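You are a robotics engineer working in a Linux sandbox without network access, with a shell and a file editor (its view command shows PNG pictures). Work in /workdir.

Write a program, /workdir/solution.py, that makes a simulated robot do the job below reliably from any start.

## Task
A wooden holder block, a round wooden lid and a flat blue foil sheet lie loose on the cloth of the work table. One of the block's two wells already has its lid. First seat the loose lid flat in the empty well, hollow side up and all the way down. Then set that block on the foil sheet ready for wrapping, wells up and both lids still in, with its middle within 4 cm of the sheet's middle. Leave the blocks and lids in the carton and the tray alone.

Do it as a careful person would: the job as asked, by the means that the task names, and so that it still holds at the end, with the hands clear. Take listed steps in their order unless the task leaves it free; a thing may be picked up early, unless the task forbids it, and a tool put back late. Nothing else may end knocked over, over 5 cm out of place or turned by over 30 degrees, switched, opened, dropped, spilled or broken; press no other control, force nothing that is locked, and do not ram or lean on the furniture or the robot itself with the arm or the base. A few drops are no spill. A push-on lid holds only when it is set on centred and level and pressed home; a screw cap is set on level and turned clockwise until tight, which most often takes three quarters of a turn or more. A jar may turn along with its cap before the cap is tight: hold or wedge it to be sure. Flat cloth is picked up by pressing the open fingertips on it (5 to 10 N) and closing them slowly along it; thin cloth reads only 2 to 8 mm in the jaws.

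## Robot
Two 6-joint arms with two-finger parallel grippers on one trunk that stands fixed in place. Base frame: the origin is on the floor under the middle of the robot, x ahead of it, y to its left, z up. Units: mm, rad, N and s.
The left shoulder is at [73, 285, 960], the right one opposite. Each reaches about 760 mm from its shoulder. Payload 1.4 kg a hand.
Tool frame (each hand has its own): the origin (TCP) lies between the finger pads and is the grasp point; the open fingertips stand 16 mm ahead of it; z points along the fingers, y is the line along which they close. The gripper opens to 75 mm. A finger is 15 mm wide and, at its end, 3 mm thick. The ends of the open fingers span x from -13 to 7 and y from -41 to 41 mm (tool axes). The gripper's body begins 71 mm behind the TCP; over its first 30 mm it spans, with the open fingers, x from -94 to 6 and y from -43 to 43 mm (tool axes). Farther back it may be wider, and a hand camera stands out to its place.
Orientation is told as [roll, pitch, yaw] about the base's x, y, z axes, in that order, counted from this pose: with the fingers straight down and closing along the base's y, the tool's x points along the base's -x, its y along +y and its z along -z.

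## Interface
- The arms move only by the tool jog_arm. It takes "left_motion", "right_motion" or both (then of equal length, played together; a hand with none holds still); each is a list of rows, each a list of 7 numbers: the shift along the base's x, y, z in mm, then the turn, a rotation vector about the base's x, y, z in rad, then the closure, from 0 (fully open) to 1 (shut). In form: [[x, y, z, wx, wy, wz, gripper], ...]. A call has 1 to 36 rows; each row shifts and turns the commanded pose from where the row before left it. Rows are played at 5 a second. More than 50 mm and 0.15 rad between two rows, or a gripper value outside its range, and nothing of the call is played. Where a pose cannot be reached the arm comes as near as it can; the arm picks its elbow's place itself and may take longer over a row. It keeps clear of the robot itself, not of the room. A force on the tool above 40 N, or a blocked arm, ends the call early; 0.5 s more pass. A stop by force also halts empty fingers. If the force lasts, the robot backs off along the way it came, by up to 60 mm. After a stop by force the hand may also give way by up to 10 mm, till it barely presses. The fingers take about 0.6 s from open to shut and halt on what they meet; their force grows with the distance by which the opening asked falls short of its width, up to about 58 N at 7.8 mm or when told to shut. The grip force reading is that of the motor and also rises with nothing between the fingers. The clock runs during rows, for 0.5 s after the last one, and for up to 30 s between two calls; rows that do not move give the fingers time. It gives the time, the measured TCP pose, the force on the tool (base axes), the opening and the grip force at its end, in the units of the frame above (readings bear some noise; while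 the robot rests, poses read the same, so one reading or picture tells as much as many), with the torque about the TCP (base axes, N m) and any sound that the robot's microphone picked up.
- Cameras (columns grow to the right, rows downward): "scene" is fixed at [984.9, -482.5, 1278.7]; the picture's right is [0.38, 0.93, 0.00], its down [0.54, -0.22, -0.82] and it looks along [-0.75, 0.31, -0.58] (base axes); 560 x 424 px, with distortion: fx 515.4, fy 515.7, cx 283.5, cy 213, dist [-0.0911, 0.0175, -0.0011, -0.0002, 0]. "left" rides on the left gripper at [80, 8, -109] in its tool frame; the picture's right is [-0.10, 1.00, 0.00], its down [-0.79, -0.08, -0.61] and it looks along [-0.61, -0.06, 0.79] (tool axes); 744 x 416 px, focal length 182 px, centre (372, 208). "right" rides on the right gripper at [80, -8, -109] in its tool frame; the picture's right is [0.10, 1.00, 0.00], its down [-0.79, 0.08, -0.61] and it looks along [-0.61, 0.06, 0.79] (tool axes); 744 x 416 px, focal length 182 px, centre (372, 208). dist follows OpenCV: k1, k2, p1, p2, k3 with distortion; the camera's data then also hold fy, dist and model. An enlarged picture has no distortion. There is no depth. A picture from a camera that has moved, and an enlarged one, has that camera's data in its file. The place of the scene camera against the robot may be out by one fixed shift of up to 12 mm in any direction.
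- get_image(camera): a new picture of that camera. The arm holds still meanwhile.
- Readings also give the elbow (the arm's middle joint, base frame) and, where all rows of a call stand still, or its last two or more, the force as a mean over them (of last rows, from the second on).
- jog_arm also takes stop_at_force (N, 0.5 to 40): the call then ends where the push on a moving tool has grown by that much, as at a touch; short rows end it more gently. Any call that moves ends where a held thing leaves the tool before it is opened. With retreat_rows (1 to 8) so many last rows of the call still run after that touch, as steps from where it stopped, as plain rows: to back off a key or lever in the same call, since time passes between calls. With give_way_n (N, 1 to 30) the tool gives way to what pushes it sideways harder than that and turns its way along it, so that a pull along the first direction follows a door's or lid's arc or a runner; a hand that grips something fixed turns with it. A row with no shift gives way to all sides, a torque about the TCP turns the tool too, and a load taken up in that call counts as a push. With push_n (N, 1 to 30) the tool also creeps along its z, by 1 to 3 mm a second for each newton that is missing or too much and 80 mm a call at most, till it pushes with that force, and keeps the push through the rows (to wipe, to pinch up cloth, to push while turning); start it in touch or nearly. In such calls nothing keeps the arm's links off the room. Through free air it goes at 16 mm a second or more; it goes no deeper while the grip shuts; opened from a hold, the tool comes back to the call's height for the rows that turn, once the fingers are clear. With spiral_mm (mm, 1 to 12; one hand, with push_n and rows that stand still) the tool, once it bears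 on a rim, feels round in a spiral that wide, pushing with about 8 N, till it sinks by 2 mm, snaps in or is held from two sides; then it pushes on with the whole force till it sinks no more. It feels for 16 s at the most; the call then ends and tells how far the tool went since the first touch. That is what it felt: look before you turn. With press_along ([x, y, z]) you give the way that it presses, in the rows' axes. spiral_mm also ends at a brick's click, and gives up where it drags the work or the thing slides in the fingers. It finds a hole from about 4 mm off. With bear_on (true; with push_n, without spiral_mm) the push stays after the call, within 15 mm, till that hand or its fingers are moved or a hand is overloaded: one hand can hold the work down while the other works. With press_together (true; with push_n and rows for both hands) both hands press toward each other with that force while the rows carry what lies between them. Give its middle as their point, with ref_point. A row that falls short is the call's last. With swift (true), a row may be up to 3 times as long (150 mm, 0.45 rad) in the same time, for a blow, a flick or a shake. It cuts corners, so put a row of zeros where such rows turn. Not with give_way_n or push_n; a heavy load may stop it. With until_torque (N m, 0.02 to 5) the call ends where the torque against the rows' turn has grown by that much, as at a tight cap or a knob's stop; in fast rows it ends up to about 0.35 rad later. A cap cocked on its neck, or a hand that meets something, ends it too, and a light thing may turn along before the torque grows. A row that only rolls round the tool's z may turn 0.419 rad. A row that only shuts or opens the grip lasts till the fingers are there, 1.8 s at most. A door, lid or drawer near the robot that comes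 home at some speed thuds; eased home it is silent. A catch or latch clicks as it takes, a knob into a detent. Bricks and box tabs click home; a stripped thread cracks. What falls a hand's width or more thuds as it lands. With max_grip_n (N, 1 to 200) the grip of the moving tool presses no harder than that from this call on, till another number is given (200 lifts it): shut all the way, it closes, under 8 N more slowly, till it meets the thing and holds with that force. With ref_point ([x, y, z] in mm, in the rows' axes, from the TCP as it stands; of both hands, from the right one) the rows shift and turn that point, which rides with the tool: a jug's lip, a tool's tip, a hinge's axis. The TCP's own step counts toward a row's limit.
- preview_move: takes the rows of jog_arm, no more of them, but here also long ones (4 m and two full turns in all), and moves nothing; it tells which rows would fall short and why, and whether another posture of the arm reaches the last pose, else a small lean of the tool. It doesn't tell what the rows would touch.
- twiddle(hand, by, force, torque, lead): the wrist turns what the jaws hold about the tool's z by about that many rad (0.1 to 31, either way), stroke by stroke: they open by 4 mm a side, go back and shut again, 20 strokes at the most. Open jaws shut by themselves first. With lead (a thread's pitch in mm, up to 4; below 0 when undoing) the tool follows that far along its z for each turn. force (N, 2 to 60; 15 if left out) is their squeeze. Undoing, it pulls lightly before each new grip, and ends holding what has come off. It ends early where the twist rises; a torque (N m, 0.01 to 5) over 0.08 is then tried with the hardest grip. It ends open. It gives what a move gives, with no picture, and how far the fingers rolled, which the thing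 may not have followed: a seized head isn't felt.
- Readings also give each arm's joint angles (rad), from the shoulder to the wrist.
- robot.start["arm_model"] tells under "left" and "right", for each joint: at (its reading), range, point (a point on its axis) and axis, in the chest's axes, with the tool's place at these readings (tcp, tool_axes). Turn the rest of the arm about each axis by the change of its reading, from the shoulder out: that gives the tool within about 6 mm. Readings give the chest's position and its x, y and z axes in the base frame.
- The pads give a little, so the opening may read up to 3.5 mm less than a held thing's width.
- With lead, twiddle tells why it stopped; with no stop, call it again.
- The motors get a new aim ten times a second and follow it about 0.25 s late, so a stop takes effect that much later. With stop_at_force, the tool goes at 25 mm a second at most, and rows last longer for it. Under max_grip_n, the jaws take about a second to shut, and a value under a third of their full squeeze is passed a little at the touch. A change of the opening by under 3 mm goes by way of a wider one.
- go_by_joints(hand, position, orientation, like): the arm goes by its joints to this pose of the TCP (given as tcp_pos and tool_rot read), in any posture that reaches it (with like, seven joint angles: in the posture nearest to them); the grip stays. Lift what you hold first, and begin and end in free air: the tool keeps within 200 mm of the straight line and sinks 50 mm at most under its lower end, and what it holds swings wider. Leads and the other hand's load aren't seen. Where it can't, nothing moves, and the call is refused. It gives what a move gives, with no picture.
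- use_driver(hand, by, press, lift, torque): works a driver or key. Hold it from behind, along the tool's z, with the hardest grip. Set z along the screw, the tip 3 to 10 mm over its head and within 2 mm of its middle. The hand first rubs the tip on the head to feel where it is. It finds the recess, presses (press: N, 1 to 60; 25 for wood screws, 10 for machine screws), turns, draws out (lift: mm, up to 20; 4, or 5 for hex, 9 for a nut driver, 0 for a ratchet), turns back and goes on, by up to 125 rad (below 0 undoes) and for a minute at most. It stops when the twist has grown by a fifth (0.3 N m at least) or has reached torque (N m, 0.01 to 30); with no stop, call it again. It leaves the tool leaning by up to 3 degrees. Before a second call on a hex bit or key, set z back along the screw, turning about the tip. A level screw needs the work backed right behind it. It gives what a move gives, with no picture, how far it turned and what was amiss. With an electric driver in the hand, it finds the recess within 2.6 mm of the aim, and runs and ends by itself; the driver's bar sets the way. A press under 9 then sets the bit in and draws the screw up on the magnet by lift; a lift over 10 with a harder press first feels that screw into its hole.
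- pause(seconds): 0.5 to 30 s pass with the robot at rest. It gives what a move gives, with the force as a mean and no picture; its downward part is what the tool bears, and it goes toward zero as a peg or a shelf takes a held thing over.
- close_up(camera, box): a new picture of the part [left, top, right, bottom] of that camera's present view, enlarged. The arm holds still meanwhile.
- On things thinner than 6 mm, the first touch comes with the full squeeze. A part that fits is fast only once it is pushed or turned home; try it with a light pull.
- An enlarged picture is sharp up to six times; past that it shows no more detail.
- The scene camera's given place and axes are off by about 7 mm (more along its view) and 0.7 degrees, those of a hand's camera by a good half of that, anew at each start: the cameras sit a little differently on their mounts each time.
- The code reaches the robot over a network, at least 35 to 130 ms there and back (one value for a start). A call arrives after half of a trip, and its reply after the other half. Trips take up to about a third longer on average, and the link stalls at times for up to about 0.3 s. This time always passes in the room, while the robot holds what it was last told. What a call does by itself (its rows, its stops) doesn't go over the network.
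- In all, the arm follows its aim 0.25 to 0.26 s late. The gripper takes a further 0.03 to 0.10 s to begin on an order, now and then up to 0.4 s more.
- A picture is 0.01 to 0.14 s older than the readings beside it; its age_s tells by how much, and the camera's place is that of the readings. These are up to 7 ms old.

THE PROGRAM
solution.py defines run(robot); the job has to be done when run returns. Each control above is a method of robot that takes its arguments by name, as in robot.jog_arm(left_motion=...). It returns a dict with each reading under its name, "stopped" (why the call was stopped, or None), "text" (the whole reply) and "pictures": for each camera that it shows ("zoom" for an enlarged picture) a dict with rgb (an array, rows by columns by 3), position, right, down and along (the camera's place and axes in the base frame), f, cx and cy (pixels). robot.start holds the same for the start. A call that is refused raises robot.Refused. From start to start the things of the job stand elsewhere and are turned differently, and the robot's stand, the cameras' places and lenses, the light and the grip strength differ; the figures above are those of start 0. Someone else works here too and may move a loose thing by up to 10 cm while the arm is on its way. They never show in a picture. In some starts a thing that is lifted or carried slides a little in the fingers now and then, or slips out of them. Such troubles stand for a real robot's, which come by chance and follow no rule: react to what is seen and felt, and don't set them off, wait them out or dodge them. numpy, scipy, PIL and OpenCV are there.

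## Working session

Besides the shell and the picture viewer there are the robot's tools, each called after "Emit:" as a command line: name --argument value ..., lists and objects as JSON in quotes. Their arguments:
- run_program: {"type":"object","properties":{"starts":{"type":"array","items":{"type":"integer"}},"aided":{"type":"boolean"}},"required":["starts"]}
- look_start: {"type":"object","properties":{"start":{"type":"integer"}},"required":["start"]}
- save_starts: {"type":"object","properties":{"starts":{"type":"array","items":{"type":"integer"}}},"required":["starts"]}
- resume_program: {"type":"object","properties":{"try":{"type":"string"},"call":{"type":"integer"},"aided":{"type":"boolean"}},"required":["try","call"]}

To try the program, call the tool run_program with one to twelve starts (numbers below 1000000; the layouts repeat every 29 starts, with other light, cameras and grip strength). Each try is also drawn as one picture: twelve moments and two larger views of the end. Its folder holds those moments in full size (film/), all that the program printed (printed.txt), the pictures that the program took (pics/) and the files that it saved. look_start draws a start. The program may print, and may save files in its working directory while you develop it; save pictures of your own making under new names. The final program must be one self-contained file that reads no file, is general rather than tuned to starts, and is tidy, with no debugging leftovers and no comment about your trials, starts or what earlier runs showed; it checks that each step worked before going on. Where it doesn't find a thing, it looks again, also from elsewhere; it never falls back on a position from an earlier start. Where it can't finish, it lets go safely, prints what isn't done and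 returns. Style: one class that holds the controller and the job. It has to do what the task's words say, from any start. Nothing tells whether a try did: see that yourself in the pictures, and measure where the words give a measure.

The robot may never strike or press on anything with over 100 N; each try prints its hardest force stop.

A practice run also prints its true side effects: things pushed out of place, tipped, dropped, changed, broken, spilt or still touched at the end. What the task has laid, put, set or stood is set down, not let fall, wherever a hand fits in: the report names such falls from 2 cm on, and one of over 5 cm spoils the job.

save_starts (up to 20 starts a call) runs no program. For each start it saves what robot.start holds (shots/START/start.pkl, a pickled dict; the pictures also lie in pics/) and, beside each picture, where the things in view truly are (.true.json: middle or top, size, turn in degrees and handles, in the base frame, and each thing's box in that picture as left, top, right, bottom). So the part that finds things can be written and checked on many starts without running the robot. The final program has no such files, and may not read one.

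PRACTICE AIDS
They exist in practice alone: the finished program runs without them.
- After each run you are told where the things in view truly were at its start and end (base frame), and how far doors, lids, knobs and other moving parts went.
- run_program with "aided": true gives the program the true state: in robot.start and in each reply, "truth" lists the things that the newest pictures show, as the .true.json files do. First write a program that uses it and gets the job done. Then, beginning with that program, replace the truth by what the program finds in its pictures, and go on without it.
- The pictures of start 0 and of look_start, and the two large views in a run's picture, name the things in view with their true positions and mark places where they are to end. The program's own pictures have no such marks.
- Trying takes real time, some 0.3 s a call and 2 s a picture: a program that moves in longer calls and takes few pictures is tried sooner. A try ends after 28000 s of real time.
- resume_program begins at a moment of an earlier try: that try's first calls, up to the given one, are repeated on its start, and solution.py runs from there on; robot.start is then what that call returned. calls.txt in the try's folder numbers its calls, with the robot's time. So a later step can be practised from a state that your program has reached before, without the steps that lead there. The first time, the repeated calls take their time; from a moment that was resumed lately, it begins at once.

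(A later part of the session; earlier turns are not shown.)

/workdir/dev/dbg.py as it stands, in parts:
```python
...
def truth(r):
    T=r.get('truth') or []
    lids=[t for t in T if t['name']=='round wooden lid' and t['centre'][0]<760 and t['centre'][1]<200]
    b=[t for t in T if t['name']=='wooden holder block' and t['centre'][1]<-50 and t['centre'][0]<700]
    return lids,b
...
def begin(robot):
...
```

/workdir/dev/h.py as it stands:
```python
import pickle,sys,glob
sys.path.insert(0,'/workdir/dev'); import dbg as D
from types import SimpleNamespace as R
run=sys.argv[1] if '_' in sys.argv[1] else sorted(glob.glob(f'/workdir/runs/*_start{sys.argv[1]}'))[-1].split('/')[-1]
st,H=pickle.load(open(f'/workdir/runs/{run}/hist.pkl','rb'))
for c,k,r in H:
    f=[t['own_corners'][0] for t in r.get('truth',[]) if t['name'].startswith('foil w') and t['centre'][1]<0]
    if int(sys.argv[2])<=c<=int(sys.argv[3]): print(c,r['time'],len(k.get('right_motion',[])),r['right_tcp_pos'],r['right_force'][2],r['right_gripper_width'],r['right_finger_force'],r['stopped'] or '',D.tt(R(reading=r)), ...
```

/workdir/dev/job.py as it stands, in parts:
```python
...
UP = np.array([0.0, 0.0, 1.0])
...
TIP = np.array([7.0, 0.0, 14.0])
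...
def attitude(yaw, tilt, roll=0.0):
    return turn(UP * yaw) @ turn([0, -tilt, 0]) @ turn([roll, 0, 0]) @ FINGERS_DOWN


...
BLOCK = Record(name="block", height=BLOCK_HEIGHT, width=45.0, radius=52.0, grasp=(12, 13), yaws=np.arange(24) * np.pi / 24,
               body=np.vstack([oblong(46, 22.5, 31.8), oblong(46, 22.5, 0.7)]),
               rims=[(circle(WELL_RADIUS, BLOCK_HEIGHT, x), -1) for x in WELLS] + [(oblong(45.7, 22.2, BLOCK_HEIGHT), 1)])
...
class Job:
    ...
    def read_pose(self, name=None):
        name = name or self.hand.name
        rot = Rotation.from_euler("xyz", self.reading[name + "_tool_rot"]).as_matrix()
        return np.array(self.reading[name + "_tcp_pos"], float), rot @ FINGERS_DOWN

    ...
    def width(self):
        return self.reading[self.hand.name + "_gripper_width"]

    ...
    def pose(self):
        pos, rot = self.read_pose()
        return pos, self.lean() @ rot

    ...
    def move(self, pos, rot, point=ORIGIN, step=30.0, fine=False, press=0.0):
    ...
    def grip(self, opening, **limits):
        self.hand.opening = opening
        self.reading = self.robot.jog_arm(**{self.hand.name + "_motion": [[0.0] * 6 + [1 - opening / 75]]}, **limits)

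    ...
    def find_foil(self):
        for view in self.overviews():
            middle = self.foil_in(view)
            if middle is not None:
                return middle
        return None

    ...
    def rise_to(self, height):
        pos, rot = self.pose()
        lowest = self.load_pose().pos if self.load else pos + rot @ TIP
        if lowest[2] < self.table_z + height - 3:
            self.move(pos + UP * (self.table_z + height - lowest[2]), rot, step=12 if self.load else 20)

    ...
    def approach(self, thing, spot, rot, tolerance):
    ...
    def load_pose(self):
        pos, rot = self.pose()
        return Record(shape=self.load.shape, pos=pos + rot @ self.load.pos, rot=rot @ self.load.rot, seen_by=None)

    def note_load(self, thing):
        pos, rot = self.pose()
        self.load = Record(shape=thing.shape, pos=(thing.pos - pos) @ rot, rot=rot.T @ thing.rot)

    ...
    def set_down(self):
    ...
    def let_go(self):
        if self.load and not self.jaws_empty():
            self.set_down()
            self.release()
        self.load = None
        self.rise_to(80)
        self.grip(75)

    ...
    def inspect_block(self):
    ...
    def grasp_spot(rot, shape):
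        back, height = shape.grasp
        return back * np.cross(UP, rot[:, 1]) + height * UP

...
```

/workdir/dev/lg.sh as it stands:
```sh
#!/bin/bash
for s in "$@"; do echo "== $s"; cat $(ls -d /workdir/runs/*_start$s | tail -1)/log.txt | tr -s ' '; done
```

```bash
cd /workdir && dev/lg.sh 0 4 2 | grep Fz | cut -d' ' -f2- | sort -s -k1,1
```

```text
A z [737. 0.] Fz -0.9 dt 1.4 hand [ 1.1 -1.1 1.3] block [1. 0. 0. 0. 0.] foil 1.0 1.0
A z [737. 1.] Fz 0.0 dt 1.3 hand [-2.3 0.6 -2.8] block [-2. 0. 0. 1. -1.] foil 1.0 0.0
A z [739. 1.] Fz 1.0 dt 1.3 hand [ 0.5 -0.4 0.4] block [ 0. -7. -2. 3. -1.] foil 1.0 1.0
A z [739. 1.] Fz 0.7 dt 1.4 hand [ 1.9 0.3 -0.1] block [ 1. 0. -2. 0. -1.] foil 1.0 1.0
A z [738. 0.] Fz -0.5 dt 1.5 hand [ 1.1 -0.1 -0.4] block [ 0. 0. -1. 0. 0.] foil 2.0 1.0
B z [737. 0.] Fz 2.8 dt 2.8 hand [-0.5 -0.7 1.3] block [-1. 0. 0. 0. 0.] foil 1.0 1.0
B z [737. 0.] Fz 3.2 dt 1.7 hand [0. 0.1 0.6] block [-1. 24. 0. 1. 0.] foil 1.0 3.0
B z [737. 0.] Fz 3.5 dt 2.0 hand [-0.2 0. 1. ] block [0. 1. 0. 0. 0.] foil 1.0 1.0
B z [737. 0.] Fz 3.0 dt 1.3 hand [ 1.3 0.2 -3.9] block [2. 1. 0. 0. 0.] foil 2.0 1.0
B z [737. 1.] Fz 4.4 dt 1.7 hand [0.2 0.2 1.1] block [ 0. 0. 0. 1. -1.] foil 1.0 1.0
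C z [737. 0.] Fz 3.8 dt 1.5 hand [0.1 0.1 1.9] block [-1. 0. 0. 2. 0.] foil 1.0 1.0
C z [736. 0.] Fz 4.0 dt 1.4 hand [-0.1 0.1 1.7] block [-1. 0. 1. 1. 0.] foil 0.0 1.0
C z [737. 1.] Fz 4.9 dt 1.9 hand [ 0.7 -0.6 1.2] block [ 0. 0. 0. 0. -1.] foil 1.0 0.0
C z [737. 0.] Fz 4.8 dt 1.7 hand [ 0.2 -0.3 1.8] block [-1. 1. 0. -1. 0.] foil 1.0 1.0
C z [737. 0.] Fz 6.9 dt 1.5 hand [ 0.9 -0.6 2.8] block [1. 0. 0. 0. 0.] foil 1.0 1.0
C z [737. 0.] Fz 5.3 dt 1.5 hand [-0.1 0.2 1.5] block [-1. 1. 0. 0. 0.] foil 1.0 1.0
D z [737. 0.] Fz -0.1 dt 1.0 hand [-0.3 -0.1 -0.3] block [ 0. 1. 0. -1. 0.] foil 1.0 0.0
D z [737. 0.] Fz -3.5 dt 1.1 hand [-0.5 -0.1 -0.4] block [ 0. -1. 0. 0. 0.] foil 0.0 0.0
D z [738. 3.] Fz -0.8 dt 1.0 hand [-1.3 -0.8 0.3] block [ 0. 1. -1. 0. -3.] foil 1.0 0.0
D z [737. 0.] Fz -1.4 dt 1.0 hand [ 1.3 -0.8 -0.1] block [0. 0. 0. 0. 0.] foil 1.0 0.0
D z [737. 1.] Fz 1.1 dt 1.0 hand [ 1.9 -0.2 0.3] block [ 0. 0. 0. -1. -1.] foil 0.0 1.0
D z [737. 0.] Fz -0.2 dt 1.0 hand [-1. -0.3 -0.3] block [-1. 0. 0. 0. 0.] foil 0.0 1.0
E z [737. 0.] Fz 2.7 dt 1.3 hand [-0.1 0.2 -2.3] block [0. 0. 0. 0. 0.] foil 1.0 1.0
E z [737. 1.] Fz 3.8 dt 1.8 hand [-0.1 -0.5 0.9] block [ 0. 0. 0. 0. -1.] foil 1.0 1.0
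E z [737. 0.] Fz 3.2 dt 1.7 hand [ 0.7 -0.3 1.8] block [1. 0. 0. 0. 0.] foil 0.0 0.0
E z [737. 1.] Fz 3.7 dt 2.5 hand [-0.5 -0.2 1.7] block [ 0. 0. 0. 0. -1.] foil 2.0 0.0
E z [737. 0.] Fz 2.2 dt 1.3 hand [-1.5 1.1 -4.1] block [-2. 0. 0. -1. 0.] foil 0.0 1.0
E z [737. 0.] Fz 2.8 dt 1.8 hand [0.3 0.5 0. ] block [ 6. -2. 6. 1. 90.] foil 0.0 1.0
```

```bash
cd /workdir && python3 dev/h.py 2 115 119; cat > solution.py <<'E'
import sys; sys.path.insert(0,'/workdir/dev')
from job import *
def state(j):
    T=j.reading['truth']; b=D.truth(j.reading)[1][0]
    f=[t['own_corners'] for t in T if t['name'].startswith('foil w') and t['centre'][1]<0][0]
    return np.r_[b['centre'],b['yaw'],b['tilt']],np.array(f),j.read_pose()[0]
def run(robot):
    D.begin(robot); j=Job(robot); log=D.log; D.log=lambda *a:0; D.overlay=lambda *a:0
    j.inspect_block(); foil=j.find_foil(); rot=attitude(np.pi/2,0); g=np.random.default_rng(D.START)
    j.move(j.block.pos+j.grasp_spot(rot,BLOCK)+UP*50,rot,TIP)
    for n in range(60):
      try:
        v='ADF'[(n+D.START)%3]
        b=j.approach(j.block,j.grasp_spot(rot,BLOCK),rot,(5,5)); j.grip(0,max_grip_n=30); j.note_load(b)
        j.rise_to(20); j.move(foil+np.r_[g.uniform(-15,15,2),15],rot,j.load.pos)
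        s0=state(j)
        if v=='F':
            p=j.load_pose().pos
            for i in range(8):
                z=state(j)[0][2]-737
                if z<=3: break
                j.move(np.r_[p[:2],j.load_pose().pos[2]-max(1.5,.6*(z-1))],rot,j.load.pos,step=4)
        else: j.set_down(); j.move(*j.pose(),fine=True)
        j.block=j.load_pose()
        s1=state(j); F=j.reading['right_force']; t=j.reading['time']; w=j.width()
        j.grip(w+(12 if v in 'CD' else 2)); t=j.reading['time']-t; s2=state(j)
        j.grip(62); j.load=None; s3=state(j)
        log(v,s1[0][2],s1[0][4],F[2],'%.1f'%t,abs(s2[0]-s1[0])[[0,1,3,4]].max(),abs(s1[1]-s0[1]).max(),abs(s2[1]-s1[1]).max(),abs(s3[0]-s2[0]).max())
        if s3[0][4]>30: break
      except RuntimeError as e:
        print(e); j.let_go(); j.block=None; j.inspect_block(); j.move(j.block.pos+j.grasp_spot(rot,BLOCK)+UP*50,rot,TIP)
    D.end(robot)
E
cat > dev/k.sh <<'E'
dev/lg.sh "$@" | awk '$2~/^[A-Z]$/{n[$2]++; if($7>3||$8>3||$9>2||$10>1){k[$2]++; print}} END{for(v in n) print v,k[v]+0,"/",n[v]}'
E
```

```text
115 125.5 4 [463.7, -446.0, 746.7] 2.1 44.5 29.1  lid[427, -228, 725]t0 ock[463, -436, 737]t0 [382.0, -354.0, 720.0]
116 126.9 4 [463.6, -447.2, 746.5] 3.9 44.5 29.2  lid[427, -228, 725]t0 ock[463, -436, 737]t0 [382.0, -354.0, 720.0]
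117 128.3 1 [463.9, -447.1, 746.5] 2.8 44.8 6.3  lid[427, -228, 725]t0 ock[463, -437, 737]t0 [382.0, -354.0, 720.0]
118 130.1 1 [464.2, -446.6, 746.5] 2.4 46.4 0.1  lid[427, -228, 725]t0 ock[469, -439, 743]t90 [382.0, -354.0, 720.0]
119 131.1 1 [464.2, -446.7, 746.7] -0.3 61.4 0.2  lid[427, -228, 725]t0 ock[469, -439, 743]t90 [382.0, -354.0, 720.0]
```

Emit:
run_program --starts '[0,4,2,9]' --aided true

```text
start 0: the program ran to its end; ended at 719 s after 633 calls; force stops 0; side effects: block tipped; disc was pushed out of place; foil was pushed out of place; picture: runs/019_start0/film.png
truly, at the start (base frame, mm): round wooden lid middle [518.0, -120.0, 725.0], turned -68.0 degrees; block top [565.0, -229.0, 735.0], turned -90.0 degrees; wooden holder block middle [565.0, -250.0, 736.0], turned -90.0 degrees; foil wrapping sheet middle [515.0, -440.0, 721.0], its own corners [[430.0, -355.0, 720.0], [441.0, -531.0, 722.0], [599.0, -525.0, 720.0], [590.0, -346.0, 720.0]], 100% lying open; round wooden lid middle [565.0, -272.0, 740.0], turned -90.0 degrees
truly, at the end (base frame, mm): round wooden lid middle [518.0, -120.0, 725.0], turned -68.0 degrees; block top [524.0, -446.0, 743.0], turned -87.0 degrees; wooden holder block middle [527.0, -467.0, 743.0], turned -87.0 degrees; foil wrapping sheet middle [453.0, -501.0, 721.0], its own corners [[450.0, -381.0, 720.0], [339.0, -518.0, 707.0], [457.0, -621.0, 720.0], [566.0, -480.0, 729.0]], 100% lying open; round wooden lid middle [453.0, -503.0, 726.0], turned 80.0 degrees; tape roll middle [760.0, -562.0, 782.0], turned to 0.0 degrees (shut 0.0, open 360.0); tape dispenser middle [766.0, -562.0, 756.0], turned -91.0 degrees; dusting rag middle [824.0, -294.0, 727.0], its own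 corners [[794.0, -341.0, 730.0], [771.0, -331.0, 722.0], [814.0, -273.0, 731.0], [801.0, -249.0, 721.0]], 32% lying open; velvet gift box middle [776.0, -693.0, 750.0], turned -84.0 degrees; gift box lid middle [776.0, -693.0, 792.0], turned to -0.0 degrees (shut 0.0, open 100.0); near storage box clip middle [934.0, -603.0, 809.0], turned to 0.0 degrees (shut 0.0, open 70.0); ribbon reel middle [912.0, -665.0, 749.0], turned -50.0 degrees
truly, parts that move: tape roll turns from 0 (shut) to 360 (open) degrees: 0 at the start, 0 to 0 on the way, 0 at the end; gift box lid turns from 0 (shut) to 100 (open) degrees: -0 at the start, -0 to -0 on the way, -0 at the end; near storage box clip turns from 0 (shut) to 70 (open) degrees: 0 at the start, 0 to 0 on the way, 0 at the end
the block is no longer where it was seen|the block is no longer where it was seen|the block is no longer where it was seen calls 633 t 718.7

start 4: the program ran to its end; ended at 763 s after 629 calls; force stops 0; side effects: none; picture: runs/019_start4/film.png
truly, at the start (base frame, mm): round wooden lid middle [587.0, -125.0, 725.0], turned -35.0 degrees; block top [565.0, -229.0, 735.0], turned -90.0 degrees; wooden holder block middle [565.0, -250.0, 736.0], turned -90.0 degrees; foil wrapping sheet middle [515.0, -440.0, 721.0], its own corners [[430.0, -355.0, 720.0], [441.0, -531.0, 722.0], [599.0, -525.0, 720.0], [590.0, -346.0, 720.0]], 100% lying open; round wooden lid middle [565.0, -272.0, 740.0], turned -90.0 degrees
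truly, at the end (base frame, mm): round wooden lid middle [587.0, -125.0, 725.0], turned -35.0 degrees; block top [508.0, -423.0, 735.0], turned -89.0 degrees; wooden holder block middle [508.0, -445.0, 737.0], turned -89.0 degrees; foil wrapping sheet middle [523.0, -437.0, 721.0], its own corners [[437.0, -353.0, 720.0], [454.0, -525.0, 737.0], [609.0, -521.0, 720.0], [596.0, -342.0, 720.0]], 100% lying open; round wooden lid middle [508.0, -466.0, 741.0], turned -100.0 degrees; tape strip middle [686.0, -535.0, 786.0], turned -91.0 degrees; tape roll middle [760.0, -561.0, 782.0], turned to 0.0 degrees (shut 0.0, open 360.0); tape dispenser middle [766.0, -562.0, 756.0], turned -91.0 degrees; dusting rag middle [824.0, -294.0, 727.0], its own corners [[794.0, -341.0, 730.0], [771.0, -330.0, 722.0], [814.0, -273.0, 731.0], [801.0, -249.0, 721.0]], 32% lying open; velvet gift box middle [776.0, -693.0, 750.0], turned -84.0 degrees; gift box lid middle [776.0, -693.0, 792.0], turned to -0.0 degrees (shut 0.0, open 100.0)
truly, parts that move: tape roll turns from 0 (shut) to 360 (open) degrees: 0 at the start, 0 to 0 on the way, 0 at the end; gift box lid turns from 0 (shut) to 100 (open) degrees: -0 at the start, -0 to -0 on the way, -0 at the end; near storage box clip turns from 0 (shut) to 70 (open) degrees: 0 at the start, 0 to 0 on the way, 0 at the end
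the block is no longer where it was seen calls 629 t 763.0

start 2: the program ran to its end; ended at 751 s after 629 calls; force stops 0; side effects: none; picture: runs/019_start2/film.png
truly, at the start (base frame, mm): round wooden lid middle [427.0, -228.0, 725.0], turned 175.0 degrees; block top [515.0, -229.0, 735.0], turned -90.0 degrees; wooden holder block middle [515.0, -250.0, 736.0], turned -90.0 degrees; foil wrapping sheet middle [465.0, -440.0, 721.0], its own corners [[380.0, -355.0, 720.0], [391.0, -531.0, 722.0], [549.0, -525.0, 720.0], [540.0, -346.0, 720.0]], 100% lying open; round wooden lid middle [515.0, -272.0, 740.0], turned -90.0 degrees; tape strip middle [636.0, -535.0, 786.0], turned -91.0 degrees; tape strip middle [636.0, -586.0, 786.0], turned -91.0 degrees; tape roll middle [710.0, -561.0, 782.0], turned to 0.0 degrees (shut 0.0, open 360.0)
truly, at the end (base frame, mm): round wooden lid middle [427.0, -228.0, 725.0], turned 175.0 degrees; block top [476.0, -432.0, 735.0], turned -90.0 degrees; wooden holder block middle [476.0, -454.0, 737.0], turned -90.0 degrees; foil wrapping sheet middle [477.0, -438.0, 721.0], its own corners [[395.0, -350.0, 720.0], [399.0, -528.0, 723.0], [559.0, -525.0, 720.0], [555.0, -347.0, 720.0]], 100% lying open; round wooden lid middle [475.0, -433.0, 741.0], turned -98.0 degrees; tape strip middle [636.0, -535.0, 786.0], turned -91.0 degrees; tape strip middle [636.0, -586.0, 786.0], turned -91.0 degrees; tape roll middle [710.0, -561.0, 782.0], turned to 0.0 degrees (shut 0.0, open 360.0); tape dispenser middle [716.0, -562.0, 756.0], turned -91.0 degrees; velvet gift box middle [726.0, -693.0, 750.0], turned -84.0 degrees; gift box lid middle [726.0, -693.0, 792.0], turned to -0.0 degrees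 (shut 0.0, open 100.0); dusting rag middle [774.0, -294.0, 727.0], its own corners [[744.0, -341.0, 730.0], [721.0, -330.0, 722.0], [764.0, -273.0, 731.0], [751.0, -249.0, 721.0]], 32% lying open; near storage box clip middle [884.0, -603.0, 809.0], turned to 0.0 degrees (shut 0.0, open 70.0); ribbon reel middle [862.0, -664.0, 749.0], turned -50.0 degrees
truly, parts that move: tape roll turns from 0 (shut) to 360 (open) degrees: 0 at the start, 0 to 0 on the way, 0 at the end; gift box lid turns from 0 (shut) to 100 (open) degrees: -0 at the start, -0 to -0 on the way, -0 at the end; near storage box clip turns from 0 (shut) to 70 (open) degrees: 0 at the start, 0 to 0 on the way, 0 at the end
the block is no longer where it was seen calls 629 t 751.2

start 9: the program ran to its end; ended at 727 s after 638 calls; force stops 0; side effects: none; picture: runs/019_start9/film.png
truly, at the start (base frame, mm): round wooden lid middle [438.0, -213.0, 725.0], turned 82.0 degrees; block top [515.0, -229.0, 735.0], turned -90.0 degrees; wooden holder block middle [515.0, -250.0, 736.0], turned -90.0 degrees; foil wrapping sheet middle [465.0, -440.0, 721.0], its own corners [[380.0, -355.0, 720.0], [391.0, -531.0, 722.0], [549.0, -525.0, 720.0], [540.0, -346.0, 720.0]], 100% lying open; round wooden lid middle [515.0, -272.0, 740.0], turned -90.0 degrees; tape strip middle [636.0, -535.0, 786.0], turned -91.0 degrees; tape strip middle [635.0, -586.0, 786.0], turned -91.0 degrees; tape roll middle [710.0, -562.0, 782.0], turned to 0.0 degrees (shut 0.0, open 360.0)
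truly, at the end (base frame, mm): round wooden lid middle [438.0, -213.0, 725.0], turned 82.0 degrees; block top [457.0, -396.0, 735.0], turned -86.0 degrees; wooden holder block middle [458.0, -417.0, 737.0], turned -86.0 degrees; foil wrapping sheet middle [485.0, -429.0, 721.0], its own corners [[404.0, -341.0, 720.0], [407.0, -519.0, 723.0], [567.0, -517.0, 720.0], [564.0, -338.0, 720.0]], 100% lying open; round wooden lid middle [460.0, -439.0, 741.0], turned -92.0 degrees; tape strip middle [636.0, -535.0, 786.0], turned -91.0 degrees; tape strip middle [635.0, -586.0, 786.0], turned -91.0 degrees; tape roll middle [710.0, -562.0, 782.0], turned to 0.0 degrees (shut 0.0, open 360.0); tape dispenser middle [716.0, -562.0, 756.0], turned -91.0 degrees; dusting rag middle [774.0, -294.0, 727.0], its own corners [[744.0, -341.0, 730.0], [721.0, -331.0, 722.0], [764.0, -273.0, 731.0], [751.0, -249.0, 721.0]], 32% lying open; velvet gift box middle [726.0, -693.0, 750.0], turned -84.0 degrees; gift box lid middle [726.0, -693.0, 792.0], turned to -0.0 degrees (shut 0.0, open 100.0)
truly, parts that move: tape roll turns from 0 (shut) to 360 (open) degrees: 0 at the start, 0 to 0 on the way, 0 at the end; gift box lid turns from 0 (shut) to 100 (open) degrees: -0 at the start, -0 to -0 on the way, -0 at the end; near storage box clip turns from 0 (shut) to 70 (open) degrees: 0 at the start, 0 to 0 on the way, 0 at the end
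stopped in row 2 (right hand): the held thing left the tool; the comma calls 638 t 726.6
```

```bash
cd /workdir; bash dev/k.sh 0 4 2 9
```

```text
c23 A 737.0 1.0 0.6 1.2 1.0 11.0 1.0 0.0
c34 D 737.0 0.0 0.9 1.1 1.0 13.0 2.0 0.0
c113 A 737.0 0.0 0.3 1.3 5.0 3.0 2.0 0.0
c124 D 737.0 0.0 -2.1 1.2 0.0 2.0 5.0 0.0
c162 F 739.0 0.0 1.4 1.3 4.0 1.0 2.0 0.0
c182 D 737.0 0.0 0.6 1.1 1.0 0.0 4.0 0.0
c192 F 738.0 0.0 1.4 1.3 1.0 1.0 5.0 1.0
c203 A 737.0 0.0 0.0 1.2 38.0 2.0 3.0 0.0
c236 A 737.0 1.0 0.8 1.2 1.0 4.0 2.0 0.0
c254 F 739.0 0.0 0.8 1.6 25.0 0.0 1.0 0.0
c299 A 737.0 1.0 -0.3 1.3 1.0 1.0 3.0 0.0
c319 F 740.0 1.0 1.4 1.3 34.0 0.0 2.0 0.0
c345 D 738.0 1.0 -0.4 0.9 39.0 4.0 3.0 40.0
c394 A 738.0 0.0 -1.2 1.4 2.0 0.0 3.0 0.0
c404 D 737.0 0.0 0.5 1.0 23.0 1.0 1.0 0.0
c447 F 739.0 1.0 -1.1 1.2 1.0 1.0 4.0 0.0
c476 F 740.0 1.0 1.1 1.5 1.0 0.0 3.0 0.0
c509 F 739.0 1.0 0.9 1.9 18.0 1.0 3.0 0.0
c521 A 738.0 1.0 1.0 1.5 36.0 1.0 5.0 0.0
c544 F 739.0 0.0 1.5 1.4 15.0 1.0 3.0 1.0
c556 A 737.0 1.0 0.7 1.3 1.0 1.0 4.0 0.0
c633 F 738.0 1.0 1.4 1.3 89.0 0.0 4.0 0.0
c23 D 737.0 0.0 -1.6 1.3 7.0 1.0 1.0 0.0
c132 A 737.0 0.0 -0.5 1.6 15.0 0.0 2.0 0.0
c174 D 737.0 0.0 -2.0 1.3 4.0 0.0 1.0 0.0
c278 F 737.0 1.0 0.9 1.4 4.0 0.0 2.0 0.0
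c350 A 737.0 0.0 0.2 1.3 10.0 0.0 1.0 0.0
c383 A 737.0 1.0 -0.5 1.3 21.0 0.0 2.0 0.0
c426 D 737.0 0.0 -1.0 1.0 10.0 1.0 1.0 0.0
c477 A 737.0 0.0 1.0 1.4 3.0 0.0 3.0 0.0
c507 A 738.0 1.0 0.6 1.4 1.0 2.0 3.0 0.0
c585 F 740.0 1.0 1.6 1.4 47.0 0.0 1.0 48.0
c609 D 738.0 1.0 -0.6 1.0 1.0 4.0 0.0 0.0
c47 D 737.0 0.0 -0.1 1.0 28.0 1.0 4.0 0.0
c72 A 737.0 0.0 -1.3 1.7 0.0 4.0 0.0 0.0
c463 A 737.0 0.0 0.6 1.3 4.0 1.0 1.0 0.0
c567 D 737.0 0.0 0.4 1.0 9.0 0.0 1.0 0.0
c62 D 737.0 0.0 -1.5 1.0 4.0 0.0 1.0 0.0
c185 D 737.0 0.0 1.5 1.0 4.0 0.0 0.0 0.0
c196 F 740.0 1.0 1.2 1.2 3.0 0.0 4.0 1.0
c269 A 737.0 0.0 -0.1 1.3 3.0 1.0 15.0 0.0
c299 A 737.0 0.0 0.5 1.6 1.0 4.0 2.0 0.0
c433 A 737.0 0.0 -1.1 1.3 7.0 2.0 1.0 0.0
c482 F 738.0 1.0 1.6 1.2 2.0 1.0 4.0 0.0
c509 D 737.0 1.0 -0.4 1.0 3.0 1.0 5.0 0.0
c516 F 740.0 2.0 1.0 1.2 4.0 0.0 1.0 0.0
c570 D 737.0 1.0 -0.6 1.0 6.0 1.0 1.0 0.0
c619 A 737.0 0.0 -0.2 1.3 2.0 1.0 5.0 0.0
A 19 / 78
D 15 / 78
F 14 / 78
```

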